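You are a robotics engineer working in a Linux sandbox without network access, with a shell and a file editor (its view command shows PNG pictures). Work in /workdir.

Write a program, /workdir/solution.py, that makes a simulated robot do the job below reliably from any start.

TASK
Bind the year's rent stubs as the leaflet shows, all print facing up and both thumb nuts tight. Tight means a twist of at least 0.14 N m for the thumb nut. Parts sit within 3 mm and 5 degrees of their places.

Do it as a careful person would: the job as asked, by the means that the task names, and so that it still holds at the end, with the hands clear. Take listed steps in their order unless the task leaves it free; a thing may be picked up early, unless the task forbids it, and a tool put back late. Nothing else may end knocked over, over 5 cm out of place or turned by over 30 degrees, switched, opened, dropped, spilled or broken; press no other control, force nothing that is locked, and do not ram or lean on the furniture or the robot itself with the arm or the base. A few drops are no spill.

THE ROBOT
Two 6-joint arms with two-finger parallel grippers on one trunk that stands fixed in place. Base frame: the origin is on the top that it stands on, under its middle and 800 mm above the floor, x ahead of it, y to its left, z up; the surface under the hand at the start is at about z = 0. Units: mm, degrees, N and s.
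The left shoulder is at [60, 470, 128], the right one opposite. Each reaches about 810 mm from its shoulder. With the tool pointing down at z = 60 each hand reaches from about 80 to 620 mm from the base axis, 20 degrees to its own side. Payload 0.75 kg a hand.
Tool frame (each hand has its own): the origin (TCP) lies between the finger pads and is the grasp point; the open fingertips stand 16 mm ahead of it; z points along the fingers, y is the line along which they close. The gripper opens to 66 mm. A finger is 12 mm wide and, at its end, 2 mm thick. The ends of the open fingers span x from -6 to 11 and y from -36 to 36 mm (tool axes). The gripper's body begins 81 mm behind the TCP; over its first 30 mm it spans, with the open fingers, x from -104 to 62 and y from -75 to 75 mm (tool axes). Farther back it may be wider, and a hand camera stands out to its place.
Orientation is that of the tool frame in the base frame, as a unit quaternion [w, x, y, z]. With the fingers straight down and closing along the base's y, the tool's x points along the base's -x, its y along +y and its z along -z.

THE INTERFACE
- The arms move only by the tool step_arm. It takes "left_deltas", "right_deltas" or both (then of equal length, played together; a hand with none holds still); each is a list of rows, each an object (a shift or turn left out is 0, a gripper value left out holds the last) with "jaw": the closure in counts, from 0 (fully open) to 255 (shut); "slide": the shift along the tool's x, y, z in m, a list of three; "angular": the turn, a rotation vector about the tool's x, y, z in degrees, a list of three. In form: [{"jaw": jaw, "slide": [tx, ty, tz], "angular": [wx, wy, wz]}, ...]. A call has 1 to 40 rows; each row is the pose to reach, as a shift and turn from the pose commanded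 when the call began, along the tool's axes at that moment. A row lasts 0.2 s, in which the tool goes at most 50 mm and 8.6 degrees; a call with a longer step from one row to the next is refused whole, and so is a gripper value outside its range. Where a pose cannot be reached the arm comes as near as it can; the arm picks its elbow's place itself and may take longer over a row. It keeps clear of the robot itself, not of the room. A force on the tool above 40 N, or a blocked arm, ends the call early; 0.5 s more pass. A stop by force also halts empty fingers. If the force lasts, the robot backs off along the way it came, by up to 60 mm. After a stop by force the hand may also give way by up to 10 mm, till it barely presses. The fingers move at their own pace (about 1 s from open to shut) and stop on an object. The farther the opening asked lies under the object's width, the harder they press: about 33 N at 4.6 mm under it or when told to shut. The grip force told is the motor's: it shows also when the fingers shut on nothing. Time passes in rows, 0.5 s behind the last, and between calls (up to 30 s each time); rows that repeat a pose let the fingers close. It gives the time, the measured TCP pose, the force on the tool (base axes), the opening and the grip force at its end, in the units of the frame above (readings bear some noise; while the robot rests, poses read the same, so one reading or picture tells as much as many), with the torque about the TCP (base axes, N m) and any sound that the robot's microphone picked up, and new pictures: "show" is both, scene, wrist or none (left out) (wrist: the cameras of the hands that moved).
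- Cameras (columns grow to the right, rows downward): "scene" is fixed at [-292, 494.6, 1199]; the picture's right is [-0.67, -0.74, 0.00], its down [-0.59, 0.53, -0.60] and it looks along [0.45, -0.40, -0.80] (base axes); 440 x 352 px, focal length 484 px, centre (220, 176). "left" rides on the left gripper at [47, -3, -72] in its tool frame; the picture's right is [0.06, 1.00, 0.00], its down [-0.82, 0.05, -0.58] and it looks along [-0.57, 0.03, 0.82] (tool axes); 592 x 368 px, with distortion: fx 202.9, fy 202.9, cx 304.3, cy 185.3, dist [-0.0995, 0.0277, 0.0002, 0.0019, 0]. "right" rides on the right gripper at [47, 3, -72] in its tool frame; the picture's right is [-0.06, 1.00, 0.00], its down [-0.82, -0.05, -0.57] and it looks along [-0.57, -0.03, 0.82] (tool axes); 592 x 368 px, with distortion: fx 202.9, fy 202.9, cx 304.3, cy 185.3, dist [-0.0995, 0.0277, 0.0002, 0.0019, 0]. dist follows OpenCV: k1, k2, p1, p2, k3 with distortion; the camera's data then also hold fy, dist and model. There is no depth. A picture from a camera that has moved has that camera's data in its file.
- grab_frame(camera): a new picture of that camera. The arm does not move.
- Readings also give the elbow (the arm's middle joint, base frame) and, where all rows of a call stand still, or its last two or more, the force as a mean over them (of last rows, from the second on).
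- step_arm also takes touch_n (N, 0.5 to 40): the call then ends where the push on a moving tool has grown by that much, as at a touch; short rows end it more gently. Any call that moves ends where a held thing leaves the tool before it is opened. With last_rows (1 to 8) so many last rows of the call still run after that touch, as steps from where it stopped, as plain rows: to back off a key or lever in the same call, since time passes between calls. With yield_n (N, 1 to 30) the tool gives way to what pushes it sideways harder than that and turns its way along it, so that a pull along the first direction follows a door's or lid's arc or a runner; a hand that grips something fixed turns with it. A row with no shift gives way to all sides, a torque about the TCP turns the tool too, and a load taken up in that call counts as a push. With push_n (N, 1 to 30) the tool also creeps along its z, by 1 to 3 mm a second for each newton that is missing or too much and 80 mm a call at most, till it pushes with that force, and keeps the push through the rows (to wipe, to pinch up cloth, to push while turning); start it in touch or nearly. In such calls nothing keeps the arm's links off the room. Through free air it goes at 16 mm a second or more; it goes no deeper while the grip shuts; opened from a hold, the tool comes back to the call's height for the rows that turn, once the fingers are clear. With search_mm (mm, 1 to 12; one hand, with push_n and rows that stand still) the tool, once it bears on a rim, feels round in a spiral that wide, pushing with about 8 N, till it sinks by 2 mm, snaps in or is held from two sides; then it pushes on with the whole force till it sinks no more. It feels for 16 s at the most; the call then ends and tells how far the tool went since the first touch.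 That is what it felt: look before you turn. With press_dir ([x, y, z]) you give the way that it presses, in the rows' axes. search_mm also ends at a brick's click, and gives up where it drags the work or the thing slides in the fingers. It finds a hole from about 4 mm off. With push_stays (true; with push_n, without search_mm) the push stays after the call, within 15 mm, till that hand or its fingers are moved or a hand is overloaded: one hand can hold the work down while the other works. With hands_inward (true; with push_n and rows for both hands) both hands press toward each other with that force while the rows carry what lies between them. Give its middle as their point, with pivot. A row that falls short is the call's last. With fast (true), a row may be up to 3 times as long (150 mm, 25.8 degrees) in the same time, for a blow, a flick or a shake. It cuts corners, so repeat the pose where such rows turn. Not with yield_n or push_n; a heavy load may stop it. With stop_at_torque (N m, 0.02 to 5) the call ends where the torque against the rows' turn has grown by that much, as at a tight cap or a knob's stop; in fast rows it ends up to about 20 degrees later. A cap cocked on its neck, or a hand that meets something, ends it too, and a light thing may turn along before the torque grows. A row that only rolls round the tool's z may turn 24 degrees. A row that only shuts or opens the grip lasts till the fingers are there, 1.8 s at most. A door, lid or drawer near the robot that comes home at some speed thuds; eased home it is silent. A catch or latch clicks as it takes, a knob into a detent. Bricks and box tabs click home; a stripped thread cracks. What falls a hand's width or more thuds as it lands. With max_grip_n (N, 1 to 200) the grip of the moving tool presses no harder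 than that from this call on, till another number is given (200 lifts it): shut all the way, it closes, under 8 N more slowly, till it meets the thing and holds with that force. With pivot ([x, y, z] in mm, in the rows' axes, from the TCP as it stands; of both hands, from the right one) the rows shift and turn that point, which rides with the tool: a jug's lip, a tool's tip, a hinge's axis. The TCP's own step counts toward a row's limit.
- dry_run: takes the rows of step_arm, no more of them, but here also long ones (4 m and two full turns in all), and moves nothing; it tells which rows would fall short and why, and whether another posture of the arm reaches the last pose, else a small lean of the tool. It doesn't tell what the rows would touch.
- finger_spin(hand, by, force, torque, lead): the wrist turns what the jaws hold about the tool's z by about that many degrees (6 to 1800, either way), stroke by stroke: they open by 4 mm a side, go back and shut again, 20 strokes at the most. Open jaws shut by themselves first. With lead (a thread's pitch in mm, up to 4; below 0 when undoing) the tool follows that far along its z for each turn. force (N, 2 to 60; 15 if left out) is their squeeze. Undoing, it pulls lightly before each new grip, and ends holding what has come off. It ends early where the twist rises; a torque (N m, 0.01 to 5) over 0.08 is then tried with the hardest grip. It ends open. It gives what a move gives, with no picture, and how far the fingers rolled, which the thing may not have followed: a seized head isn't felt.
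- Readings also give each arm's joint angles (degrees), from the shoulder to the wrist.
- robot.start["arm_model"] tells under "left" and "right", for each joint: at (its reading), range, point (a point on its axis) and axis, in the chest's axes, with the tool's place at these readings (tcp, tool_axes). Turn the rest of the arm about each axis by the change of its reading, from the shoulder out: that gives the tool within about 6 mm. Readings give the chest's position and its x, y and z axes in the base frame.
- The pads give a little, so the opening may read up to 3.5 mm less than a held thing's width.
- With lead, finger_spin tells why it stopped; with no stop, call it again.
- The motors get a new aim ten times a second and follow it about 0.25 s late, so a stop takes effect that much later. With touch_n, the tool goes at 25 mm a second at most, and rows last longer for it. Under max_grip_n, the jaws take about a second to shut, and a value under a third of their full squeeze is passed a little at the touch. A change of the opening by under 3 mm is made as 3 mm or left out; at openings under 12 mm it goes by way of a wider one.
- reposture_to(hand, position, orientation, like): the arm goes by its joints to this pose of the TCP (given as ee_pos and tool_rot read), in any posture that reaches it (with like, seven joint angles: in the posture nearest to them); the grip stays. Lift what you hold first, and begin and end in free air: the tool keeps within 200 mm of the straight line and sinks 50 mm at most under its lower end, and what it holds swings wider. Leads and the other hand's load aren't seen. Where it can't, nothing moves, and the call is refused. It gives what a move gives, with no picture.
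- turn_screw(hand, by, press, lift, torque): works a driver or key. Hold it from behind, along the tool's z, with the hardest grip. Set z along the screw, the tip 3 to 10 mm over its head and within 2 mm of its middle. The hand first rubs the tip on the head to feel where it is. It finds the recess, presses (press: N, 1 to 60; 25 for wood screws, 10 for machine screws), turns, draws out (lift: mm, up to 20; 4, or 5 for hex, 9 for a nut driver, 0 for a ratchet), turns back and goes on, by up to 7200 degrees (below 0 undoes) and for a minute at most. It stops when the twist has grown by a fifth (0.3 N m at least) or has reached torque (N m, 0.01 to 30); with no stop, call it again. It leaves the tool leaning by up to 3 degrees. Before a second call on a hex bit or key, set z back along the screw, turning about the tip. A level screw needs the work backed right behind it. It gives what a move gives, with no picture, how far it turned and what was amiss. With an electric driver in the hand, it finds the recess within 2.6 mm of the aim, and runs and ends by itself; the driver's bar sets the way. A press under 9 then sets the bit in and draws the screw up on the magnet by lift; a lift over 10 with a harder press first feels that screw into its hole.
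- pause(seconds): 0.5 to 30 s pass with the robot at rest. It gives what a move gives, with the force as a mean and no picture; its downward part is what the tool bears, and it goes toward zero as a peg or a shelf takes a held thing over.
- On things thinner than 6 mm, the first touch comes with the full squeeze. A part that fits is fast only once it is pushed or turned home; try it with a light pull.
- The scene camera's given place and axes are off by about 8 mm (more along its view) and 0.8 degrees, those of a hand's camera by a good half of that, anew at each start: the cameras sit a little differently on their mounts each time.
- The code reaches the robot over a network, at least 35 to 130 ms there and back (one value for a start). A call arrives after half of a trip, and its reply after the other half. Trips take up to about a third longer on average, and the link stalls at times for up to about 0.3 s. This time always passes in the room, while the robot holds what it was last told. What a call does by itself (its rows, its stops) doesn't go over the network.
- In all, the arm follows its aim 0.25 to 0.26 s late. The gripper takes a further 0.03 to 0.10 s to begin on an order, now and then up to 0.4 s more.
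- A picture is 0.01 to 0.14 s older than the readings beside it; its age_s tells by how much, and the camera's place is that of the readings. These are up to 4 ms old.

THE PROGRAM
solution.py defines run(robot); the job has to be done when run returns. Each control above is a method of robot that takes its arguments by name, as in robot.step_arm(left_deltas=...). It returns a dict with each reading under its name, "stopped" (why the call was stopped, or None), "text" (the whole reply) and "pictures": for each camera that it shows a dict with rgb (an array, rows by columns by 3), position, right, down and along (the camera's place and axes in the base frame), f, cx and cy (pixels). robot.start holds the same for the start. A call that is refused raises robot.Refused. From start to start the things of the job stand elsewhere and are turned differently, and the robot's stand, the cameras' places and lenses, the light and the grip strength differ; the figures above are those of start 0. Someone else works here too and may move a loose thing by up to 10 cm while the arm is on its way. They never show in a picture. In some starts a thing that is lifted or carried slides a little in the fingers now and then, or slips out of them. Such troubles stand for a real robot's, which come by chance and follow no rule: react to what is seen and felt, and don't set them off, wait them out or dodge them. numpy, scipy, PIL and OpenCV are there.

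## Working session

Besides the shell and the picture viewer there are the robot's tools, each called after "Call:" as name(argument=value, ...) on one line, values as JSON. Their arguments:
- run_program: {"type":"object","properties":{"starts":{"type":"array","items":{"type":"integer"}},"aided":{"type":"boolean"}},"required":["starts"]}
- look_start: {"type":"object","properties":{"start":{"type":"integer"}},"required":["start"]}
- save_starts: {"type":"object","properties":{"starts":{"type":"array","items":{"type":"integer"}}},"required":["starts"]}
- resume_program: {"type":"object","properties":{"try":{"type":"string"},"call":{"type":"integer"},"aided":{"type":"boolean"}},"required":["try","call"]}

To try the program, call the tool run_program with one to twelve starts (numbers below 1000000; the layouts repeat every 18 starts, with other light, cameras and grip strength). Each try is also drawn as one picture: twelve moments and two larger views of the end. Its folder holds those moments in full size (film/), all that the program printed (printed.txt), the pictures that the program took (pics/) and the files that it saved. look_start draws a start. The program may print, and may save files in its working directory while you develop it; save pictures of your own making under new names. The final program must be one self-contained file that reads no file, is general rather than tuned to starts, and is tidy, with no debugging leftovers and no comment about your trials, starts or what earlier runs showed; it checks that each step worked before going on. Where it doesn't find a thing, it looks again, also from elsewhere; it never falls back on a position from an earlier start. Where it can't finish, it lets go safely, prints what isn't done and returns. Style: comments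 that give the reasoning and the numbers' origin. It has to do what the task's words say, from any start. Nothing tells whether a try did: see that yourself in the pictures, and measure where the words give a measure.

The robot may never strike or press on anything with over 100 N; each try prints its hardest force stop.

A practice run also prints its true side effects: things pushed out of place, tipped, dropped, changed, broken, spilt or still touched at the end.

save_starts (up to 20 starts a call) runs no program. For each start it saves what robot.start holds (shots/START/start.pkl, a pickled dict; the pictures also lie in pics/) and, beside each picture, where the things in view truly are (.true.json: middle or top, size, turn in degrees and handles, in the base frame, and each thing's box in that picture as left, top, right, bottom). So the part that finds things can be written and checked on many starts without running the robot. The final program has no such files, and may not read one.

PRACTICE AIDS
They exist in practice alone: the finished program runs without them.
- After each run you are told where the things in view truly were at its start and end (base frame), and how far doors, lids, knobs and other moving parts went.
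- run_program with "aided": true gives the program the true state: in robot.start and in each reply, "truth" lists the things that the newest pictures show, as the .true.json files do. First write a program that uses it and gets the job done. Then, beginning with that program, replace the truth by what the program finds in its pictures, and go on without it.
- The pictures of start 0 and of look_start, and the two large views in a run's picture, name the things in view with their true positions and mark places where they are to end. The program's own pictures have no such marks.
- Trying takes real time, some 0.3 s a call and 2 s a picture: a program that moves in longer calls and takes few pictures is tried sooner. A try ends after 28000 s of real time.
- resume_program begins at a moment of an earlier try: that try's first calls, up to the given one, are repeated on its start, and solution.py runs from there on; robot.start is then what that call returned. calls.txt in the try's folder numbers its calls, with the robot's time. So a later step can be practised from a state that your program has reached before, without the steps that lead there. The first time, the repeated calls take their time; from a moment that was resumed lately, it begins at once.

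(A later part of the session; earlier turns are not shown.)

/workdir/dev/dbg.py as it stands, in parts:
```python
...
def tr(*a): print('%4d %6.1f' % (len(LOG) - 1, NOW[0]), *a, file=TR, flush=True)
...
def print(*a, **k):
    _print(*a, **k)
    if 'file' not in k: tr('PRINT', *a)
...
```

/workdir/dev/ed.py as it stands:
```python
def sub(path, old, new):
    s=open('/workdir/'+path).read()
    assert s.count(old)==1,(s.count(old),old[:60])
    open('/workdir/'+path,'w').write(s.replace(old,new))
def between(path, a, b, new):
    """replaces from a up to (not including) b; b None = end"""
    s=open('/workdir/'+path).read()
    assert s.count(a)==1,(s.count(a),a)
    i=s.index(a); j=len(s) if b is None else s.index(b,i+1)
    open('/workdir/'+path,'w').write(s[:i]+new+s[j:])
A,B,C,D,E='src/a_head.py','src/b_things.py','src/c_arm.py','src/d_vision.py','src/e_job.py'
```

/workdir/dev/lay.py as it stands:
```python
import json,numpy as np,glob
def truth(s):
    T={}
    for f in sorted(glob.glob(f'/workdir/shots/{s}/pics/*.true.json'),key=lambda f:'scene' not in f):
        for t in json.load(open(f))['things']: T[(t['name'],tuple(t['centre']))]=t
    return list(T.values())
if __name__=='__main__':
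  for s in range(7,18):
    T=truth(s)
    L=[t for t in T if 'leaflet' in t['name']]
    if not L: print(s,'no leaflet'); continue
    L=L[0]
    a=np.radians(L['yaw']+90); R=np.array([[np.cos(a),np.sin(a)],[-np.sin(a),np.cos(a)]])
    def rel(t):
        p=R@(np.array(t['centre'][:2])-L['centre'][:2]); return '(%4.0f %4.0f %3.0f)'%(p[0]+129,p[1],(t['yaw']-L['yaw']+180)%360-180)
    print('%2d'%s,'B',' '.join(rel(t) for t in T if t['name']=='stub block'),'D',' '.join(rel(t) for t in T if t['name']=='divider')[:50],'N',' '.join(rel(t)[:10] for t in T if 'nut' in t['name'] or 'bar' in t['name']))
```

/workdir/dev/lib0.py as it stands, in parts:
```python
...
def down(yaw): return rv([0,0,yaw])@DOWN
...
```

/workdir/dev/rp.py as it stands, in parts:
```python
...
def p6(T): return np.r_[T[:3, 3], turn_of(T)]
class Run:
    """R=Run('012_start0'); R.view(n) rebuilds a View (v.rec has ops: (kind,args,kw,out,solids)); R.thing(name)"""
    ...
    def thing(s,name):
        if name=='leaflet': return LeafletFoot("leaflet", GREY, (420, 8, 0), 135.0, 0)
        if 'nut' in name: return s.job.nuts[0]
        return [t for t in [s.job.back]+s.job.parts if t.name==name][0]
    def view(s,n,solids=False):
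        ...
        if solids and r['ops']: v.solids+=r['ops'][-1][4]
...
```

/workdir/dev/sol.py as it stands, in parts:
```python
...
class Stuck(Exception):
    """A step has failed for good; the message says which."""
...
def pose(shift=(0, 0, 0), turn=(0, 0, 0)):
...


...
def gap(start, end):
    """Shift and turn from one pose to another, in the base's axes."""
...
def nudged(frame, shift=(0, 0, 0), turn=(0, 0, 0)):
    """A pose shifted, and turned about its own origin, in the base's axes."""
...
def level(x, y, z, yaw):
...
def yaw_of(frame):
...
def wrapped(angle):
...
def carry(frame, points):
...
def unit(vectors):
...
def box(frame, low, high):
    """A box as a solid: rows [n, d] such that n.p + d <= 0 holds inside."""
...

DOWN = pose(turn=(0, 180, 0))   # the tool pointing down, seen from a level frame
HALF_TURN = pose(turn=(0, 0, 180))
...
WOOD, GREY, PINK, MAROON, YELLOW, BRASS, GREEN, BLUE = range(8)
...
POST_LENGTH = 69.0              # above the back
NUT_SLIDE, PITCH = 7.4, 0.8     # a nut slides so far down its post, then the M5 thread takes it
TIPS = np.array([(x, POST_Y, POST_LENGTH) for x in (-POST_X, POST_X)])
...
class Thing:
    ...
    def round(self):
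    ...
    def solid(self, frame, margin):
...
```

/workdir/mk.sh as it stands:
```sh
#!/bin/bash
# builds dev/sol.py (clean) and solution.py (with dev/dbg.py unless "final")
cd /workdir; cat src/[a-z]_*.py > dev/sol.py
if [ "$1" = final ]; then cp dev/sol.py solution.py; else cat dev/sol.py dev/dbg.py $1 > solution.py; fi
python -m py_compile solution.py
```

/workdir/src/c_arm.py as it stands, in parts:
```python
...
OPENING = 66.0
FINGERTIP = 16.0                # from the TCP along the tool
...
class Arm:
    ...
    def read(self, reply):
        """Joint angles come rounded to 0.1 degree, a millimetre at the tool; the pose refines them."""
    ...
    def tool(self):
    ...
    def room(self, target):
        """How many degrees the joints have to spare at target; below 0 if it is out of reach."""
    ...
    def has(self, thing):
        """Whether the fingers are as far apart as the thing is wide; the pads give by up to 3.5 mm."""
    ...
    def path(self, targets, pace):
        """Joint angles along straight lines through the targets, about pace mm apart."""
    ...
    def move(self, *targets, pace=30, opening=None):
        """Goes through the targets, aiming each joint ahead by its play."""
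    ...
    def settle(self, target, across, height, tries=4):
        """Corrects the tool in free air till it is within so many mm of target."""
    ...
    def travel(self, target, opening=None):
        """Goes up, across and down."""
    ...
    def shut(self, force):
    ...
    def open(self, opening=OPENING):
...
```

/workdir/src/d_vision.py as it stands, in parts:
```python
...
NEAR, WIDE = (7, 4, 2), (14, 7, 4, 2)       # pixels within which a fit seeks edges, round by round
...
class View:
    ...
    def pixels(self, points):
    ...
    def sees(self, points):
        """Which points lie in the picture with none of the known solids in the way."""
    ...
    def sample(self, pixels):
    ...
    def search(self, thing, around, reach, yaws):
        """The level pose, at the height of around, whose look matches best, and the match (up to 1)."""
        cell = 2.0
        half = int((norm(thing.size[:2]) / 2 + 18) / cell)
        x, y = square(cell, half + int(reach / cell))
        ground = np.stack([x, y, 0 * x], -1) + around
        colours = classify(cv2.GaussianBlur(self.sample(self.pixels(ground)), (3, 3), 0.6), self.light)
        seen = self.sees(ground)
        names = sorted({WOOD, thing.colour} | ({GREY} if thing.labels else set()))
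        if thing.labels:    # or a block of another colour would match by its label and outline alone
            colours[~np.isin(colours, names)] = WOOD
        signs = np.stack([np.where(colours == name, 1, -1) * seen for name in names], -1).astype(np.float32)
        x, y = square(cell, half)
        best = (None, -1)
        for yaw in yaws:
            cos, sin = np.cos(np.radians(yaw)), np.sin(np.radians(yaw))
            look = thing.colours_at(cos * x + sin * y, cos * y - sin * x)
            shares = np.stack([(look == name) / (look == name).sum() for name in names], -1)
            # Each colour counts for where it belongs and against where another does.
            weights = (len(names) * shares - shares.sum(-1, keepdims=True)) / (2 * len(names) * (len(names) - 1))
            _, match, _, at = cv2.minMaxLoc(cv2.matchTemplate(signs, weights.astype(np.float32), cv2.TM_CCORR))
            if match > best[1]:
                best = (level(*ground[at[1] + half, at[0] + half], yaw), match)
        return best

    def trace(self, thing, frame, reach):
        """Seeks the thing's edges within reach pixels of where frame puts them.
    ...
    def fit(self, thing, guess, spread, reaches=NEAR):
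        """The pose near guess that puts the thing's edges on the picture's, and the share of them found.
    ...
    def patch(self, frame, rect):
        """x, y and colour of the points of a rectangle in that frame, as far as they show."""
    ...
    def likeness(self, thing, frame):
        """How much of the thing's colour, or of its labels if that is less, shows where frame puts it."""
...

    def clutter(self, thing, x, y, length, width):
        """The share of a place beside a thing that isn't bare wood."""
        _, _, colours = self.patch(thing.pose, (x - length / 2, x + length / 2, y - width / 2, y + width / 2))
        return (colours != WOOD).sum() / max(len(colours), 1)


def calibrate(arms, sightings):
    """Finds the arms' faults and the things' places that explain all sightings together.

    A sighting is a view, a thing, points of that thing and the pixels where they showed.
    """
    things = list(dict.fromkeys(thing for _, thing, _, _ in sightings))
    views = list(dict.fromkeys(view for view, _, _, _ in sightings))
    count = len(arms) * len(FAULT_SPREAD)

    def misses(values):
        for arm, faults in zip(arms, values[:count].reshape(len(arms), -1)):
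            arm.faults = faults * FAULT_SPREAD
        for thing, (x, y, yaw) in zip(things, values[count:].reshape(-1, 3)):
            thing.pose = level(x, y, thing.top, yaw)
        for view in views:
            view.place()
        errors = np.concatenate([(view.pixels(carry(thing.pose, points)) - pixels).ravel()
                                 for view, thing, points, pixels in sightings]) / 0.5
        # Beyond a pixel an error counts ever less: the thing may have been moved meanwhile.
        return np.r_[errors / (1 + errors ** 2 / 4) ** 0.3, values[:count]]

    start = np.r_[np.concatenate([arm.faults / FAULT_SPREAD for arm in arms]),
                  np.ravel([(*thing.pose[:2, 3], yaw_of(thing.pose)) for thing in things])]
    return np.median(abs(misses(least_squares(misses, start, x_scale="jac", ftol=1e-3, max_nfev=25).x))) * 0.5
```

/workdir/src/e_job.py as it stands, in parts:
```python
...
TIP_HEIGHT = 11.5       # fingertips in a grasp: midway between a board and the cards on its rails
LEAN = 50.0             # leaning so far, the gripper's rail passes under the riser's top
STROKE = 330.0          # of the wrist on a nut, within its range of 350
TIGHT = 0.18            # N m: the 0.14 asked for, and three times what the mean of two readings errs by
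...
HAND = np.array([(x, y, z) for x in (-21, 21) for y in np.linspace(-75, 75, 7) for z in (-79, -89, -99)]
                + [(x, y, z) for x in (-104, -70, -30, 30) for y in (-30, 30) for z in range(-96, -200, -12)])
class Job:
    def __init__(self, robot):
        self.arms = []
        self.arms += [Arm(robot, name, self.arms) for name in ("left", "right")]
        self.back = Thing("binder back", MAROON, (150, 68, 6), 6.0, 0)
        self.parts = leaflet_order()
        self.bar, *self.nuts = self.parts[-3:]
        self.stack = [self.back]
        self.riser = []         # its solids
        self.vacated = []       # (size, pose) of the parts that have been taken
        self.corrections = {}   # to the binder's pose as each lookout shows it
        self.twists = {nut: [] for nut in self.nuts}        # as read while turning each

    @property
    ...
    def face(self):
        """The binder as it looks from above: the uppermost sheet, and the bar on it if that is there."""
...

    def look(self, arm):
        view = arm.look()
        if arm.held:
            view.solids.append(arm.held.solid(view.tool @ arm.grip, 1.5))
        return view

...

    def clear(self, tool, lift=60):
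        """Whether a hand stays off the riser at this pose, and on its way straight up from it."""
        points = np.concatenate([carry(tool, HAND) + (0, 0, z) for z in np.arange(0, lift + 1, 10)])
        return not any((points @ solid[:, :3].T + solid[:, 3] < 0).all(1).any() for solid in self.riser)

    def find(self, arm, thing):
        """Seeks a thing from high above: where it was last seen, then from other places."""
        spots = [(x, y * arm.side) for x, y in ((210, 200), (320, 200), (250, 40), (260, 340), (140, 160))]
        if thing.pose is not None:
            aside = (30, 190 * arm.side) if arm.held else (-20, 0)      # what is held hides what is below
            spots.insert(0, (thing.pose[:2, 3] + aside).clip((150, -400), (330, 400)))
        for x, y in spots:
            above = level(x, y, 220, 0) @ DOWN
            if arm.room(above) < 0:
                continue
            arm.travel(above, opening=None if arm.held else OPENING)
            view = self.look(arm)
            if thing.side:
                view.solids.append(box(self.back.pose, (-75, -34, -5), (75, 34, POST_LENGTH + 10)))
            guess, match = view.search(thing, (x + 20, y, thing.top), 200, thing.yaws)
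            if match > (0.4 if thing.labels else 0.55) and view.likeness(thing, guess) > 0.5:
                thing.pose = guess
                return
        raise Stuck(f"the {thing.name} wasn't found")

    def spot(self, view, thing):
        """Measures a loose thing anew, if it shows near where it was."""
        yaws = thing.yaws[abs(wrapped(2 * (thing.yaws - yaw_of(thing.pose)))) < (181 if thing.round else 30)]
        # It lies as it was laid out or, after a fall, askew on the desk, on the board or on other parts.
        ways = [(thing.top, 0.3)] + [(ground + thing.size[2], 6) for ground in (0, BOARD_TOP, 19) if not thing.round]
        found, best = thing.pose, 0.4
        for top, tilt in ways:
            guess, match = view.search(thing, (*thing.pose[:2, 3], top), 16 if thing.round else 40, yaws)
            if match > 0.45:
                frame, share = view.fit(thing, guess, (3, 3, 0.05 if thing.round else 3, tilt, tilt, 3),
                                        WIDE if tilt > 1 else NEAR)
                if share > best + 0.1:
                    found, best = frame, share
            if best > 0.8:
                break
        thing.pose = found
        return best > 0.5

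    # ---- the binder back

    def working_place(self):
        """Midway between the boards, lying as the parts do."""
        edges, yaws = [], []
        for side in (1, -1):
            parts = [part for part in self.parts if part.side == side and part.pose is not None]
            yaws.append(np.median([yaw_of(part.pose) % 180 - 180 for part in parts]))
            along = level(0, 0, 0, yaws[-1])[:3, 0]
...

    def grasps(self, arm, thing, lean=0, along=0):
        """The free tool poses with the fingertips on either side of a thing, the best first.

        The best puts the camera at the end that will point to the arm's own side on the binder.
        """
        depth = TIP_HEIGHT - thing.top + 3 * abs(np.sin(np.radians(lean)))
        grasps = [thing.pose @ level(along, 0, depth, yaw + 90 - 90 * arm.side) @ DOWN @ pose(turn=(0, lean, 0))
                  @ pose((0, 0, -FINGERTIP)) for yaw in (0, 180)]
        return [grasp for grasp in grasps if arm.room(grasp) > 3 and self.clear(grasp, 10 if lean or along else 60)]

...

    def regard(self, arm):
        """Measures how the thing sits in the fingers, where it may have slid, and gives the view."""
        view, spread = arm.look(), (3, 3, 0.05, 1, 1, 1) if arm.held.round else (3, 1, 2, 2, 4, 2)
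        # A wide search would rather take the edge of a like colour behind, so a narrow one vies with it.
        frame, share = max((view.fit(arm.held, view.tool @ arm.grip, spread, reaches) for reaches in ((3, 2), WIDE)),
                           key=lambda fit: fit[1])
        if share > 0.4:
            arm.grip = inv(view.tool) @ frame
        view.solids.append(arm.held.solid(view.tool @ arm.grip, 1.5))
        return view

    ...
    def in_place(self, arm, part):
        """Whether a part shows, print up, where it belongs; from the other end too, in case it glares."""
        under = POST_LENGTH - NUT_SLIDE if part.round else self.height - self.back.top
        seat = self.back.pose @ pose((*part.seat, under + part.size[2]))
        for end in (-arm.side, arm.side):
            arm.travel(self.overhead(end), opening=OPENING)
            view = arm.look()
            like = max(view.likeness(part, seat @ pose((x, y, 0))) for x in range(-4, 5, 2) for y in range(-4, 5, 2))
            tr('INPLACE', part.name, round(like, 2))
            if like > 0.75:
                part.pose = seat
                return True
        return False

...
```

View /workdir/start0/pics/000_scene.png

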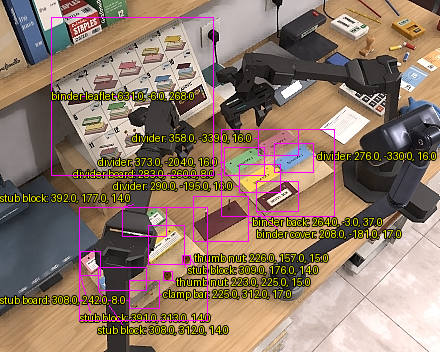

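```bash
cd /workdir && ./mk.sh && cat > /tmp/a.py <<'E'
import sys; sys.path.insert(0,'/workdir/dev')
from rp import *
import __main__
def state(run,k):
    R=Run(run); job=R.job
    name,call,blob=list(R.S.values())[k]
    class U(pickle.Unpickler):
        def find_class(s,m,n):
            return getattr(sol,n) if hasattr(sol,n) and not m.startswith('numpy') else super().find_class(m,n)
    import io
    arms,poses,n,rest=U(io.BytesIO(blob)).load()
    for arm,d in zip(job.arms,arms): arm.__dict__.update(d)
    for th,p in zip([job.back]+job.parts,poses): th.pose=p
    job.stack=([job.back]+job.parts)[:n]; job.__dict__.update(rest)
    return R,job
if __name__=='__main__':
  for run in ('028_start1','028_start2','028_start9','028_start14'):
    R,job=state(run,1)
    for t in job.parts[4:6]:
        arm=job.arms[int(t.side<0)]
        print(run,t.name,p6(t.pose), 'normal',len(job.grasps(arm,t)), 'riser d', (job.riser[0]@np.r_[t.pose[:3,3],1])[1])
        for lean in (30,35,40,45,50,55,60,65):
            depth = TIP_HEIGHT - t.top + 3 * abs(np.sin(np.radians(lean)))
            gs = [t.pose @ level(0, 0, depth, yaw + 90 - 90 * arm.side) @ DOWN @ pose(turn=(0, lean, 0)) @ pose((0, 0, -FINGERTIP)) for yaw in (0, 180)]
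            print('  ',lean,[(('in' if arm.side*g[1,2]>0 else 'out'),round(arm.room(g)),job.clear(g,10),job.clear(g,0)) for g in gs])
E
cp /tmp/a.py dev/st.py; python dev/st.py; python dev/lay.py 2>/dev/null | head -30
```

```text
028_start1 green stub block [400.59 216.58  19.     0.     0.   -87.95] normal 2 riser d -331.84475372351056
   30 [('in', 32, True, True), ('out', 53, True, True)]
   35 [('in', 29, True, True), ('out', 53, True, True)]
   40 [('in', 26, True, True), ('out', 52, True, True)]
   45 [('in', 22, True, True), ('out', 51, True, True)]
   50 [('in', 17, True, True), ('out', 49, True, True)]
   55 [('in', 13, True, True), ('out', 47, True, True)]
   60 [('in', 8, True, True), ('out', 45, True, True)]
   65 [('in', 3, True, True), ('out', 42, True, True)]
028_start1 green divider [ 422.58 -153.44   16.6     0.      0.    -85.68] normal 0 riser d -303.3962259629057
   30 [('in', 20, True, True), ('out', 44, False, False)]
   35 [('in', 16, True, True), ('out', 44, True, True)]
   40 [('in', 12, True, True), ('out', 44, True, True)]
   45 [('in', 7, True, True), ('out', 43, True, True)]
   50 [('in', 2, True, True), ('out', 42, True, True)]
   55 [('in', -1, True, True), ('out', 40, True, True)]
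   60 [('in', -1, True, True), ('out', 38, True, True)]
   65 [('in', -1, True, True), ('out', 36, True, True)]
028_start2 green stub block [375.09 199.92  19.    -0.    -0.   -90.75] normal 0 riser d -295.4710464389162
   30 [('in', 34, False, False), ('out', 55, False, False)]
   35 [('in', 31, False, True), ('out', 55, False, False)]
   40 [('in', 28, False, True), ('out', 54, False, False)]
   45 [('in', 24, True, True), ('out', 53, False, False)]
   50 [('in', 19, True, True), ('out', 51, False, False)]
   55 [('in', 15, True, True), ('out', 49, False, False)]
   60 [('in', 10, True, True), ('out', 47, False, False)]
   65 [('in', 5, True, True), ('out', 44, False, False)]
028_start2 green divider [ 348.66 -178.02   16.6    -0.     -0.    -97.63] normal 2 riser d -335.07022941161046
   30 [('in', 32, True, True), ('out', 55, True, True)]
   35 [('in', 27, True, True), ('out', 52, True, True)]
   40 [('in', 21, True, True), ('out', 49, True, True)]
   45 [('in', 16, True, True), ('out', 47, True, True)]
   50 [('in', 10, True, True), ('out', 45, True, True)]
   55 [('in', 5, True, True), ('out', 44, True, True)]
   60 [('in', 0, True, True), ('out', 43, True, True)]
   65 [('in', -6, True, True), ('out', 42, True, True)]
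028_start9 green stub block [423.68 154.99  19.    -0.    -0.   -93.09] normal 2 riser d -309.1451013617349
   30 [('in', 22, True, True), ('out', 46, True, True)]
   35 [('in', 18, True, True), ('out', 45, True, True)]
   40 [('in', 14, True, True), ('out', 45, True, True)]
   45 [('in', 9, True, True), ('out', 44, True, True)]
   50 [('in', 3, True, True), ('out', 43, True, True)]
   55 [('in', -1, True, True), ('out', 41, True, True)]
   60 [('in', -1, True, True), ('out', 39, True, True)]
   65 [('in', -1, True, True), ('out', 37, True, True)]
028_start9 green divider [ 417.53 -221.14   16.6     0.      0.     83.35] normal 0 riser d -289.04840358480726
   30 [('out', 53, True, True), ('in', 30, False, False)]
   35 [('out', 52, True, True), ('in', 27, False, True)]
   40 [('out', 52, True, True), ('in', 23, False, True)]
   45 [('out', 51, True, True), ('in', 19, True, True)]
   50 [('out', 49, True, True), ('in', 14, True, True)]
   55 [('out', 47, True, True), ('in', 9, True, True)]
   60 [('out', 45, True, True), ('in', 4, True, True)]
   65 [('out', 42, True, True), ('in', -1, True, True)]
028_start14 green stub block [378.22 195.46  19.     0.     0.   -81.35] normal 0 riser d -277.8771936563926
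   30 [('in', 31, False, False), ('out', 56, False, False)]
   35 [('in', 27, False, True), ('out', 55, False, False)]
   40 [('in', 22, False, True), ('out', 53, False, False)]
   45 [('in', 17, True, True), ('out', 51, False, False)]
   50 [('in', 11, True, True), ('out', 49, False, False)]
   55 [('in', 6, True, True), ('out', 48, False, False)]
   60 [('in', 0, True, True), ('out', 47, False, False)]
   65 [('in', -5, True, True), ('out', 46, False, False)]
028_start14 green divider [ 433.61 -169.91   16.6     0.      0.    -80.49] normal 0 riser d -283.54338698642334
   30 [('in', 24, False, False), ('out', 43, False, False)]
   35 [('in', 21, False, True), ('out', 42, False, False)]
   40 [('in', 17, False, True), ('out', 42, False, False)]
   45 [('in', 14, True, True), ('out', 41, False, False)]
   50 [('in', 10, True, True), ('out', 39, False, False)]
   55 [('in', 6, True, True), ('out', 38, True, True)]
   60 [('in', 1, True, True), ('out', 36, True, True)]
   65 [('in', -1, True, True), ('out', 34, True, True)]
7 no leaflet
 8 B ( -70  299  -2) (-156  166  -2) ( -74  164  -2) (-153  302  -2) D ( -95 -341   6) (-190 -213   6) (-108 -205   6) (- N (-236  304 (-239  204 (-240  150
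 9 B ( -81  285   1) (-164  148   1) ( -81  149   1) (-165  284   1) D ( -69 -365  -3) (-145 -225  -3) ( -62 -229  -3) (- N (-248  283 (-247  183 (-226  116
10 B (-111  284   2) (-191  145   2) (-107  148   2) (-195  281   2) D ( -89 -365   1) (-173 -231   1) ( -91 -230   1) (- N (-277  278 (-247  187 (-273  123
11 B ( -94  321  -1) (-181  186  -1) ( -98  185  -1) (-178  322  -1) D ( -80 -314   9) (-182 -192   9) (-101 -179   9) (- N (-261  325 (-263  225 (-249  162
12 B ( -97  312  -2) (-186  179  -2) (-102  176  -2) (-180  316  -2) D (-124 -318   2) (-212 -186   2) (-130 -182   2) (- N (-263  319 (-267  219 (-251  164
13 B (-139  263   7) (-205  118   7) (-122  128   7) (-222  252   7) D ( -76 -385   3) (-165 -254   3) ( -83 -249   3) (- N (-304  242 (-274  160 (-285   88
14 B ( -47  318  -1) (-133  184  -1) ( -50  183  -1) (-130  320  -1) D ( -56 -326   0) (-139 -189   0) ( -56 -190   0) (- N (-213  321 (-215  221 (-209  181
15 B (-111  295   5) (-183  153   5) (-100  160   5) (-194  288   5) D ( -79 -347   1) (-164 -212   1) ( -80 -212   1) (- N (-277  281 (-269  181 (-264  127
16 B ( -75  330  -4) (-167  199  -4) ( -85  194  -4) (-158  335  -4) D (-116 -295  -2) (-195 -155  -2) (-111 -159  -2) (- N (-241  341 (-248  241 (-252  186
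17 B ( -75  324  -1) (-160  188  -1) ( -76  188  -1) (-157  324  -1) D ( -71 -304   5) (-166 -176   5) ( -83 -169   5) (- N (-240  326 (-217  226 (-221  164
```

```bash
cd /workdir && python dev/sum.py 028; python dev/sum.py 027; grep -n "left the tool" runs/*/trace.txt | cut -c1-220
```

```text
028_start1  bring |pibl@67 shift DROP@82 find.+ |pidi@108+ |yebl@133.+ |yedi@154+ |grbl@176.+ |grdi@196 draw_ >>Stopped: the green divider is out of reach give_
028_start13  bring |pibl@67 shift.+ |pidi@95.+ |yebl@115.+ |yedi@135.+ |grbl@159.+ |grdi@183.+ |blbl@203.+ |bldi@224.+ |coco@245x.+ |clba@273 find+ |rinu@295 findx.+ |lenu@324 findxx.+ tight@366sssssssS tight@477sssssss DROP@587sS tight@642 find >>Stopped: the cover wasn't found. Not done: give_
028_start14  bring |pibl@67 shift+ |pidi@92.+ |yebl@112+ |yedi@132.+ |grbl@155 draw_ shift.+ |grdi@185 draw_ shift.+ |blbl@222+ |bldi@241.+ |coco@262.+ |clba@284 find+ |rinu@306 find find findx find find find find find.+ |lenu@365 find.+ tight@386sssssss DROP@491s DROP@511sS tight@550 find find find >>Stopped: the clamp bar wasn't found on the give_
028_start2  bring |pibl@67 shift+ |pidi@93.+ |yebl@116x.+ |yedi@143.+ |grbl@163 draw_ shift shift shift shift shift.+ |grdi@223 shift shift draw_ >>Stopped: the green divider is out of reach give_
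028_start4  bring |pibl@67 shift.+ |pidi@97+ |yebl@117.+ |yedi@140+ |grbl@159.+ |grdi@183.+ |blbl@204.+ |bldi@225+ |coco@243+ |clba@263 find.+ |rinu@286 find.+ |lenu@310 find.+ tight@334sssssss DROP@451s find >>Stopped: the cover wasn't found. Not done: give_
028_start9  bring |pibl@67 shift+ |pidi@92 DROP@100 findxxxxxxxxxx put_b find.+ |yebl@214.+ |yedi@237.+ |grbl@258 DROP@266 find shift push_ shift shift+ |grdi@314 draw_ shift DROP@333 find push_ shift shift DROP@362 shift DROP@374 >>Stopped: the green divider couldn't be pic give_
runs/017_start13/trace.txt:59:  68  130.7 TEXT step_arm stopped in row 5 (left hand): the held thing left the tool; the commanded pose is now the measured one stopped in row 5 (left hand): the held thing left the tool; t
runs/017_start9/trace.txt:63:  70  140.1 TEXT step_arm stopped in row 14 (left hand): the held thing left the tool; the commanded pose is now the measured one stopped in row 14 (left hand): the held thing left the tool; 
runs/024_start0/trace.txt:54:  58  700.2 TEXT step_arm stopped in row 16 (right hand): the held thing left the tool; the commanded pose is now the measured one
runs/025_start0/trace.txt:87:  80  724.3 TEXT step_arm stopped in row 6 (right hand): the held thing left the tool; the commanded pose is now the measured one
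runs/025_start0/trace.txt:108:  99  753.5 TEXT step_arm stopped in row 6 (right hand): the held thing left the tool; the commanded pose is now the measured one
runs/028_start1/trace.txt:72:  82  162.5 TEXT step_arm stopped in row 5 (left hand): the held thing left the tool; the commanded pose is now the measured one
runs/028_start13/trace.txt:601: 587  855.1 TEXT step_arm stopped in row 3 (left hand): the held thing left the tool; the commanded pose is now the measured one
runs/028_start14/trace.txt:548: 491  768.6 TEXT step_arm stopped in row 5 (right hand): the held thing left the tool; the commanded pose is now the measured one
runs/028_start14/trace.txt:568: 511  794.8 TEXT step_arm stopped in row 5 (right hand): the held thing left the tool; the commanded pose is now the measured one
runs/028_start4/trace.txt:476: 451  674.5 TEXT step_arm stopped in row 5 (right hand): the held thing left the tool; the commanded pose is now the measured one
runs/028_start9/trace.txt:94: 100  193.0 TEXT step_arm stopped in row 15 (right hand): the held thing left the tool; the commanded pose is now the measured one
runs/028_start9/trace.txt:330: 266  473.6 TEXT step_arm stopped in row 8 (left hand): the held thing left the tool; the commanded pose is now the measured one
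runs/028_start9/trace.txt:416: 333  576.5 TEXT step_arm stopped in row 6 (right hand): the held thing left the tool; the commanded pose is now the measured one
runs/028_start9/trace.txt:466: 362  619.4 TEXT step_arm stopped in row 3 (right hand): the held thing left the tool; the commanded pose is now the measured one
runs/028_start9/trace.txt:479: 374  634.2 TEXT step_arm stopped in row 3 (right hand): the held thing left the tool; the commanded pose is now the measured oneTraceback (most recent call last):
  File "/workdir/dev/sum.py", line 11, in <module>
    elif 'INPLACE' in l and float(l.split()[-1])<.88: out.append(' ip'+l.split()[-1])
                            ~~~~~^^^^^^^^^^^^^^^
ValueError: could not convert string to float: ']'
```

```bash
cd /workdir && cat > /tmp/b.py <<'E'
import pickle,numpy as np
for run,c in (('017_start13',68),('017_start9',70),('028_start1',82),('028_start9',100),('028_start9',266),('028_start9',333),('028_start9',362),('028_start9',374)):
    L=pickle.load(open(f'/workdir/runs/{run}/log.pkl','rb'))[0]
    a='left' if 'left_deltas' in L[c][1] else 'right'
    k=max(i for i in range(c) if 'max_grip_n' in L[i][1])
    print(run,c,'dt %.1f'%(L[c][2]['time_s']-L[k][2]['time_s']),'from',L[k][2][a+'_ee_pos'],'at',L[c][2][a+'_ee_pos'],'w',[L[i][2].get(a+'_width') for i in range(k,c+1)])
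E
python /tmp/b.py; ls runs/028_start9; cat runs/028_start9/printed.txt | tail -5
```

```text
017_start13 68 dt 2.1 from [285.7, 313.9, 25.5] at [286.7, 315.4, 56.9] w [51.2, 9.0]
017_start9 70 dt 5.9 from [417.3, 286.5, 30.1] at [176.7, 69.0, 123.6] w [51.1, 51.1, None, 9.7]
028_start1 82 dt 3.8 from [380.3, 352.8, 25.0] at [361.4, 328.8, 117.9] w [51.1, 51.1, None, 16.6]
028_start9 100 dt 6.0 from [398.0, -358.9, 24.5] at [197.8, -131.2, 117.0] w [51.3, 51.3, None, 23.8]
028_start9 266 dt 4.3 from [419.6, 149.7, 31.1] at [291.9, 96.7, 122.9] w [51.1, 51.1, None, 16.8]
028_start9 333 dt 4.2 from [330.7, -214.2, 25.9] at [273.4, -169.2, 119.0] w [51.3, 51.3, None, 27.7]
028_start9 362 dt 1.5 from [324.7, -131.9, 23.7] at [331.4, -131.9, 26.7] w [50.0, 43.5]
028_start9 374 dt 1.4 from [328.3, -133.1, 23.7] at [332.5, -132.0, 27.1] w [49.6, 42.5]
calls.txt
film
film.png
log.pkl
pics
printed.txt
solution.py
trace.txt
v
Stopped: the green divider couldn't be picked up. Not done: green divider, blue stub block, blue divider, cover, clamp bar, right thumb nut, left thumb nut, tightening the thumb nuts.
cpu 36
```

```bash
cd /workdir && cat > /tmp/c.py <<'E'
import glob,re,numpy as np
np.set_printoptions(precision=2,suppress=True,linewidth=200)
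E=[];N=[];SH=[];CL={}
for f in sorted(glob.glob('runs/02[78]*/trace.txt')):
    L=open(f).read().split('\n')
    for i,l in enumerate(L):
        if '   shut 5' in l:
            j=i-1
            while '   move' in L[j-1]: j-=1
            if 'err' in L[j]:
                E.append(np.array(re.search(r'err \[(.*?)\]',L[j]).group(1).split(),float)); N.append(i-j)
        if ' fit ' in l and ' search ' in L[i-1] and 'nut' not in l: SH.append(float(l.split()[-1]))
        if 'clutter (0,' in l: CL.setdefault(f.split('/')[1],[]).append((l.split()[0],float(l.split()[-1])))
E=np.array(E);print(len(E),E.mean(0),E.std(0),abs(E).max(0),np.bincount(N)); print(np.percentile(SH,[2,5,10,25,50,75]))
for k,v in CL.items(): print(k,v)
E
python /tmp/c.py
cat > /tmp/d.py <<'E'
import sys; sys.path.insert(0,'/workdir/dev')
from st import *
R,job=state('028_start4',3)
for n,r in enumerate(R.V):
    if any(o[0]=='posts' for o in r['ops']) and r['held'] and r['stack'] in (3,4,10):
        t=R.thing(r['held']); out=[]
        for dx in range(-50,51,10):
            v=R.view(n); v.solids.append(t.solid(v.tool@pose((dx,0,0))@r['grip'],1.5))
            out.append(''.join(str(int(v.sees(tip+np.array([(4,0,0),(-4,0,0),(0,4,0),(0,-4,0),(0,0,-11)])).all())) for tip in carry(r['back'],TIPS)))
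        print(n,r['held'],r['grip'][:3,3],out)
E
python /tmp/d.py
```

```text
80 [ 0.26  0.21  0.11  0.01  0.   -0.01] [0.69 0.76 0.86 0.17 0.13 0.19] [2.26 3.9  2.53 0.51 0.34 0.59] [ 0 71  4  1  4]
[0.   0.   0.   0.   0.   0.93]
027_start1 [('75', 0.61)]
027_start13 [('69', 0.64)]
027_start14 [('69', 0.71)]
027_start2 [('69', 0.53)]
027_start4 [('69', 0.65)]
027_start9 [('69', 0.65)]
028_start1 [('69', 0.57)]
028_start13 [('69', 0.64)]
028_start14 [('69', 0.71)]
028_start2 [('69', 0.54), ('95', 0.07), ('175', 0.24), ('183', 0.46), ('190', 0.75), ('197', 0.85), ('225', 0.47), ('232', 0.14)]
028_start4 [('69', 0.59)]
028_start9 [('69', 0.61), ('273', 0.64), ('280', 0.46), ('284', 0.48), ('291', 0.72), ('340', 1.0), ('345', 0.99), ('355', 1.0), ('367', 0.44)]
40 yellow stub block [-1.86  0.59  7.78] ['11', '11', '11', '11', '11', '11', '11', '11', '11', '11', '11']
46 yellow divider [-1.53 -0.04  8.17] ['11', '11', '11', '11', '11', '11', '11', '11', '11', '11', '11']
80 clamp bar [0.29 0.48 8.81] ['11', '11', '11', '11', '11', '11', '11', '11', '11', '11', '11']
```

```bash
cd /workdir && cp -r src /tmp/src_030 && cat > /tmp/e.py <<'EOF'
import sys; sys.path.insert(0,'/workdir/dev')
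from ed import *
sub(E,"        self.twists = {nut: [] for nut in self.nuts}        # as read while turning each\n","")
sub(E,"LEAN = 50.0             # leaning so far, the gripper's rail passes under the riser's top\n","")
between(E,"    def clear(self","    # ---- the binder back",'''    def clear(self, tool, lift=60):
        """Whether a hand stays off the riser at this pose, and on its way straight up from it."""
        return not any(meet(carry(tool, HAND) + (0, 0, z), self.riser) for z in np.arange(0, lift + 1, 10))

    def off_binder(self, tool, opening):
        """Whether the fingers stay off the binder; the rest of a hand is always above it."""
        fingers = [(x * (9 + 0.3 * up), side * (opening / 2 + out * (3 + 0.37 * up)), FINGERTIP - up)
                   for up in range(0, 80, 6) for x in (-1, 0, 1) for side in (-1, 1) for out in (0, 1)]
        # Fingertips may come down on the stack beside something that lies there, so its top is left out.
        solids = [box(self.back.pose, (-63, -29, -20), (71, 29, self.height - self.back.top - 6))]
        solids += [box(self.back.pose, tip - (8, 8, POST_LENGTH), tip + (8, 8, 5)) for tip in TIPS]
        return not meet(carry(tool, fingers), solids)

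    def find(self, arm, thing):
        """Seeks a thing from high above: where it was last seen, then from other places."""
        spots = [(x, y * arm.side) for x, y in ((210, 200), (320, 200), (250, 40), (260, 340), (140, 160))]
        if thing.pose is not None:
            aside = (30, 190 * arm.side) if arm.held else (-20, 0)      # what is held hides what is below
            spots.insert(0, (thing.pose[:2, 3] + aside).clip((130, -400), (330, 400)))
        for x, y in spots:
            above = level(x, y, 220, 0) @ DOWN
            if arm.room(above) < 0:
                continue
            arm.travel(above, opening=None if arm.held else OPENING)
            view = self.look(arm)
            if thing.side:      # a loose part may have the colour of one that is bound already
                view.solids += [part.solid(self.seat(part), 2) for part in self.stack if part.hues == thing.hues]
            for around, reach in (((x + 20, y, thing.top), 200), (self.face.pose[:3, 3] + (0, 0, thing.size[2]), 70)):
                guess, match = view.search(thing, around, reach, thing.yaws)
                if match > (0.4 if thing.labels else 0.55) and view.likeness(thing, guess) > 0.5:
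                    thing.pose = guess
                    return
        raise Stuck(f"the {thing.name} wasn't found")

    def spot(self, view, thing):
        """Measures a loose thing anew, if it shows near where it was."""
        x, y, z = thing.pose[:3, 3]
        if thing.round:
            guess, match = view.search(thing, (x, y, z), 16, thing.yaws)
            fits = [view.fit(thing, guess, (3, 3, 0.05, 0.3, 0.3, 0.3))] * (match > 0.45)
        else:
            yaws = thing.yaws[abs(wrapped(2 * (thing.yaws - yaw_of(thing.pose)))) < 30]
            # It lies as it was laid out or, after a fall, askew on the desk, on a board or on other parts.
            fits = []
            for top, tilt in [(thing.top, 0.3)] + [(ground + thing.size[2], 10) for ground in (0, 10, 20, 32, z)]:
                guess, match = view.search(thing, (x, y, top), 40, yaws)
                if match > 0.4:
                    fits.append(view.fit(thing, guess, (3, 3, 3, tilt, tilt, 3), WIDE if tilt > 1 else NEAR))
                    if fits[-1][1] > 0.9:
                        break
        frame, share = max(fits, key=lambda fit: fit[1], default=(None, 0))
        if share > 0.5:
            thing.pose = view.right_way_round(thing, frame) if thing.tab else frame
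        return share > 0.5

''')
sub(E,"    def look(self, arm):",'''    def seat(self, part):
        """The pose of a part on the stack, or where it goes next; of a nut, before it is screwed down."""
        below = self.stack[:self.stack.index(part)] if part in self.stack else self.stack
        under = POST_LENGTH - NUT_SLIDE if part.round else sum(other.size[2] for other in below) - self.back.top
        return self.back.pose @ pose((*part.seat, under + part.size[2]))

    def look(self, arm):''')
sub(E,'''        under = POST_LENGTH - NUT_SLIDE if part.round else self.height - self.back.top
        seat = self.back.pose @ pose((*part.seat, under + part.size[2]))
''','''        seat = self.seat(part)
''')
between(E,"    def grasps(self","    def regard(self",'''    def grasps(self, arm, thing, lean=0, along=0, turn=0):
        """The free tool poses with the fingertips on either side of a thing, the best first.

        The best puts the camera at the end that will point to the arm's own side on the binder.
        """
        depth = TIP_HEIGHT - thing.top + 3 * abs(np.sin(np.radians(lean)))
        grasps = [thing.pose @ level(along, 0, depth, turn + yaw + 90 - 90 * arm.side) @ DOWN
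                  @ pose(turn=(0, lean, 0)) @ pose((0, 0, -FINGERTIP)) for yaw in (0, 180)]
        return [grasp for grasp in grasps if self.clear(grasp, 10 if lean else 60) and arm.room(grasp) > 3]

    def pinch(self, arm, thing, grasp):
        """Lowers the open fingers round the thing and shuts them; the opening tells if they have it."""
        depth = thing.top - TIP_HEIGHT
        above = nudged(grasp, (depth + 5) * thing.pose[:3, 2])
        arm.open(thing.size[1] + 10)
        if not arm.move(nudged(above, 10 * thing.pose[:3, 2]), above, pace=15) or gap(above, arm.tool)[2] > 4:
            return False                               # a finger stands on something
        arm.settle(above, 2, 1.5, tries=2)
        if not arm.move(grasp, pace=6) or (short := gap(grasp, arm.tool)[2]) > depth + 1.5:
            return False
        if short > 3:                                  # the fingertips have to slide on the ground
            arm.move(nudged(grasp, (0, 0, short - 2)))
        arm.shut(12 if thing.size[2] < 3 else 20, thing.size[1] - 7)    # cards get no more than they need
        if not arm.has(thing):
            arm.open(thing.size[1] + 10)
        return arm.has(thing)

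    def shift(self, arm, thing, grasp, way):
        """Lays a thing a little way off without turning it."""
        if self.pinch(arm, thing, grasp):
            arm.move(nudged(grasp, (0, 0, 6)), nudged(grasp, way + (0, 0, 6)), nudged(grasp, way), pace=12)
            arm.open(thing.size[1] + 14)
            thing.pose, grasp = nudged(thing.pose, way), nudged(grasp, way)
        return grasp

    def draw_out(self, arm, thing):
        """Fetches a thing from beside the riser and lays it where its like has lain.

        The hand leans so far that its rail passes under the riser's top.
        """
        def leaning():
            for lean in (50, 45, 55, 40, 60, 35):
                for grasp in self.grasps(arm, thing, lean):
                    if arm.side * grasp[1, 2] > 0:
                        return grasp
            raise Stuck(f"the {thing.name} is out of reach")
        grasp = leaning()
        others = [part.pose[:3, 3] for part in self.parts if part not in self.stack and part.pose is not None]
        ways = [frame[:3, 3] - thing.pose[:3, 3] for size, frame in self.vacated
                if size == thing.size and min(norm(frame[:3, 3] - other) for other in others) > 65]
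        # Failing that, 12 mm nearer: a card still lies well on its 40 mm rails.
        way = min((way for way in ways if way[0] < -50), key=norm, default=np.array([-12, 0, 0])) * (1, 1, 0)
        over = np.array([0, 0, thing.top - TIP_HEIGHT + 5])
        front = nudged(grasp, over + (-80, way[1], 0))
        arm.travel(nudged(front, (0, 0, 12)), opening=OPENING)
        arm.settle(front, 3, 1.5)
        arm.move(nudged(grasp, over), pace=15)
        if self.spot(self.look(arm), thing):
            grasp = self.shift(arm, thing, leaning(), way)
        else:
            thing.pose = None
        arm.move(nudged(grasp, over), front, pace=15)

    def push_along(self, arm, thing, view):
        """Pushes a thing lengthwise with shut fingers, so that one end stands out beyond its neighbour."""
        def hindrance(place):
            x, y = place
            return (3 * view.clutter(thing.pose, x, y, 14, 10)
                    + view.clutter(thing.pose, -1.2 * x, 0, 40, thing.size[1] + 26))
        behind, aside = thing.size[0] / 2 + 13, thing.size[1] / 4
        for x, y in sorted(((x, y) for y in (0, -aside, aside) for x in (-behind, behind)), key=hindrance):
            for grasp in self.grasps(arm, thing, along=x):
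                start, way = nudged(grasp, y * thing.pose[:3, 1]), -42 * np.sign(x) * thing.pose[:3, 0] * (1, 1, 0)
                if all(self.off_binder(tool, 0) and self.clear(tool) for tool in (start, nudged(start, way))):
                    arm.travel(nudged(start, (0, 0, 20)), opening=0)
                    arm.settle(nudged(start, (0, 0, 18)), 1.5, 3)
                    arm.move(start, nudged(start, way), nudged(start, 0.9 * way + (0, 0, 25)), pace=8)
                    thing.pose = nudged(thing.pose, 0.8 * way)
                    return

    def examine(self, arm, thing, grasp):
        """Measures a thing from above that grasp, and gives the view; None if the thing isn't there."""
        # From 45 mm up and a little toward the camera the whole thing shows.
        hover = grasp @ pose((8, 0, -45))
        if not self.off_binder(hover, OPENING + 20):
            hover = grasp @ pose((8, 0, -90))
        sights = []
        for tool in [hover @ pose((0, 0, -10)) @ pose((0, -70 * np.sign(hover[0, 1]), 0))] * thing.round + [hover]:
            arm.travel(tool if self.off_binder(tool, OPENING) else nudged(tool, (0, 0, 50)), opening=OPENING)
            view = arm.look()
            if not self.spot(view, thing):
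                return None
            sights.append((thing.pose[:3, 3], unit(view.camera[:3, 3] - thing.pose[:3, 3])))
        if thing.round:     # a nut is too small for its size to tell its height, so two lines of sight are crossed
            (first, first_line), (second, line) = sights
            error = line * np.linalg.lstsq(np.c_[line, first_line], first - second, rcond=None)[0][0]
            tr('PARALLAX', second + error)
            if abs(error[2]) > 3.5:
                thing.pose = nudged(thing.pose, error)
        return view

    def choose(self, arm, thing, view, tried):
        """The grasp that promises most, and which way to shift the thing if that grasp won't do for carrying it.

        A grasp should be central, upright and new, with bare wood under both fingertips.
        """
        places = ([(0, turn) for turn in (0, -30, 30, -60, 60, 90)] if thing.round
                  else [(along, 0) for along in (0, -12, 12, -24, 24, -38, 38, -50, 50)])
        choices = [(1.3, None, None)]
        for along, turn in places:
            frame, width = thing.pose @ level(0, 0, 0, turn), thing.size[1]
            sides = [view.clutter(frame, along, side * (width / 2 + 9.5), 28, 9) for side in (-1, 1)]
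            for lean, grasp in ((lean, grasp) for lean in (0, -10, 10, -20, 20, -35, 35)
                                for grasp in self.grasps(arm, thing, lean, along, turn)):
                if abs(along) < 30 and not lean:
                    way = np.zeros(3)
                elif abs(along) < 30:       # the hand leans away from what is in its way
                    way = -30 * unit(grasp[:3, 2] * (1, 1, 0))
                elif abs(thing.pose[2, 3] - thing.top) < 3 and len(tried) < 2:     # off its neighbour, sideways
                    way = 11 * thing.pose[:3, 1] * min((-1, 1), key=lambda s: view.clutter(frame, 0, s * (width / 2 + 12), 100, 14))
                else:                       # its middle to where the fingers have found room
                    way = along * thing.pose[:3, 0] * (1, 1, 0)
                if all(self.off_binder(tool, width + 10) and self.clear(tool, 10) for tool in (grasp, nudged(grasp, way))):
                    stale = any(norm(gap(grasp, other)) < 9 for other in tried)
                    choices.append((min(2 * max(sides), 0.8) + norm((along, lean, turn / 3)) / 120 + 1.3 * stale, grasp, way))
                    break
        return min(choices, key=lambda choice: choice[0])[1:]

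    def take(self, arm, thing):
        """Picks a thing up from wherever it lies now."""
        tried = []
        for _ in range(20):
            if thing.pose is None:
                self.find(arm, thing)
            aimed = self.grasps(arm, thing)
            if not aimed:
                self.draw_out(arm, thing)
                continue
            view = self.examine(arm, thing, aimed[0])
            if view is None:
                self.find(arm, thing)
                continue
            if not any(norm(gap(aimed[0], grasp)) < 12 for grasp in self.grasps(arm, thing)[:1]):
                continue
            grasp, way = self.choose(arm, thing, view, tried)
            if grasp is None or len(tried) > 4:
                self.push_along(arm, thing, view)
                tried = []
                continue
            tried.append(grasp)
            arm.move(nudged(grasp, gap(grasp, arm.tool)[:3] @ thing.pose[:3, 2] * thing.pose[:3, 2]))
            if way.any():
                self.shift(arm, thing, grasp, way)
            elif self.pinch(arm, thing, grasp):
                if thing.round:
                    thing.pose = level(*thing.pose[:3, 3], yaw_of(grasp @ DOWN))
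                self.vacated.append((thing.size, thing.pose))
                arm.held, arm.grip = thing, inv(arm.tool) @ thing.pose
                arm.grip[1, 3] = 0                          # the fingers centre it
                arm.move(nudged(grasp, (0, 0, 30)), pace=15)
                self.regard(arm)
                return
        raise Stuck(f"the {thing.name} couldn't be picked up")

''')
sub(A,"DOWN = pose(",'''def meet(points, solids):
    """Whether any of the points lies in any of the solids."""
    return any((points @ solid[:, :3].T + solid[:, 3] < 0).all(1).any() for solid in solids)


DOWN = pose(''')
sub(D,'''        if thing.labels:    # or a block of another colour would match by its label and outline alone
            colours[~np.isin(colours, names)] = WOOD
''','''        if thing.round:
            colours[colours == YELLOW] = BRASS
        if thing.labels or thing.side:      # any other colour may be the ground that it lies on
            colours[~np.isin(colours, names)] = WOOD
''')
between(D,"    def clutter(self","def calibrate",'''    def right_way_round(self, card, frame):
        """frame, or frame turned end for end: whichever puts the tab where the card's own colour shows."""
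        def colour(at, rect):
            points = carry(at, [(x, y, 0) for x in np.linspace(rect[0] + 3, rect[1] - 3, 6)
                                for y in np.linspace(rect[2] + 3, rect[3] - 3, 6)])
            return np.log(np.median(self.sample(self.pixels(points)), axis=0) + 2)
        return min((frame, frame @ HALF_TURN), key=lambda at: norm(colour(at, card.tab) - colour(at, card.outline)))

    def clutter(self, frame, x, y, length, width):
        """The share of a place in that frame that isn't bare wood."""
        _, _, colours = self.patch(frame, (x - length / 2, x + length / 2, y - width / 2, y + width / 2))
        return (colours != WOOD).sum() / max(len(colours), 1)


''')
EOF
python /tmp/e.py && ./mk.sh && grep -n "clutter" dev/dbg.py
```

```text
47:_wrap(View, 'clutter', lambda out, v, t, *a: out > .05 and tr('   clutter', a, round(out, 2)))
```

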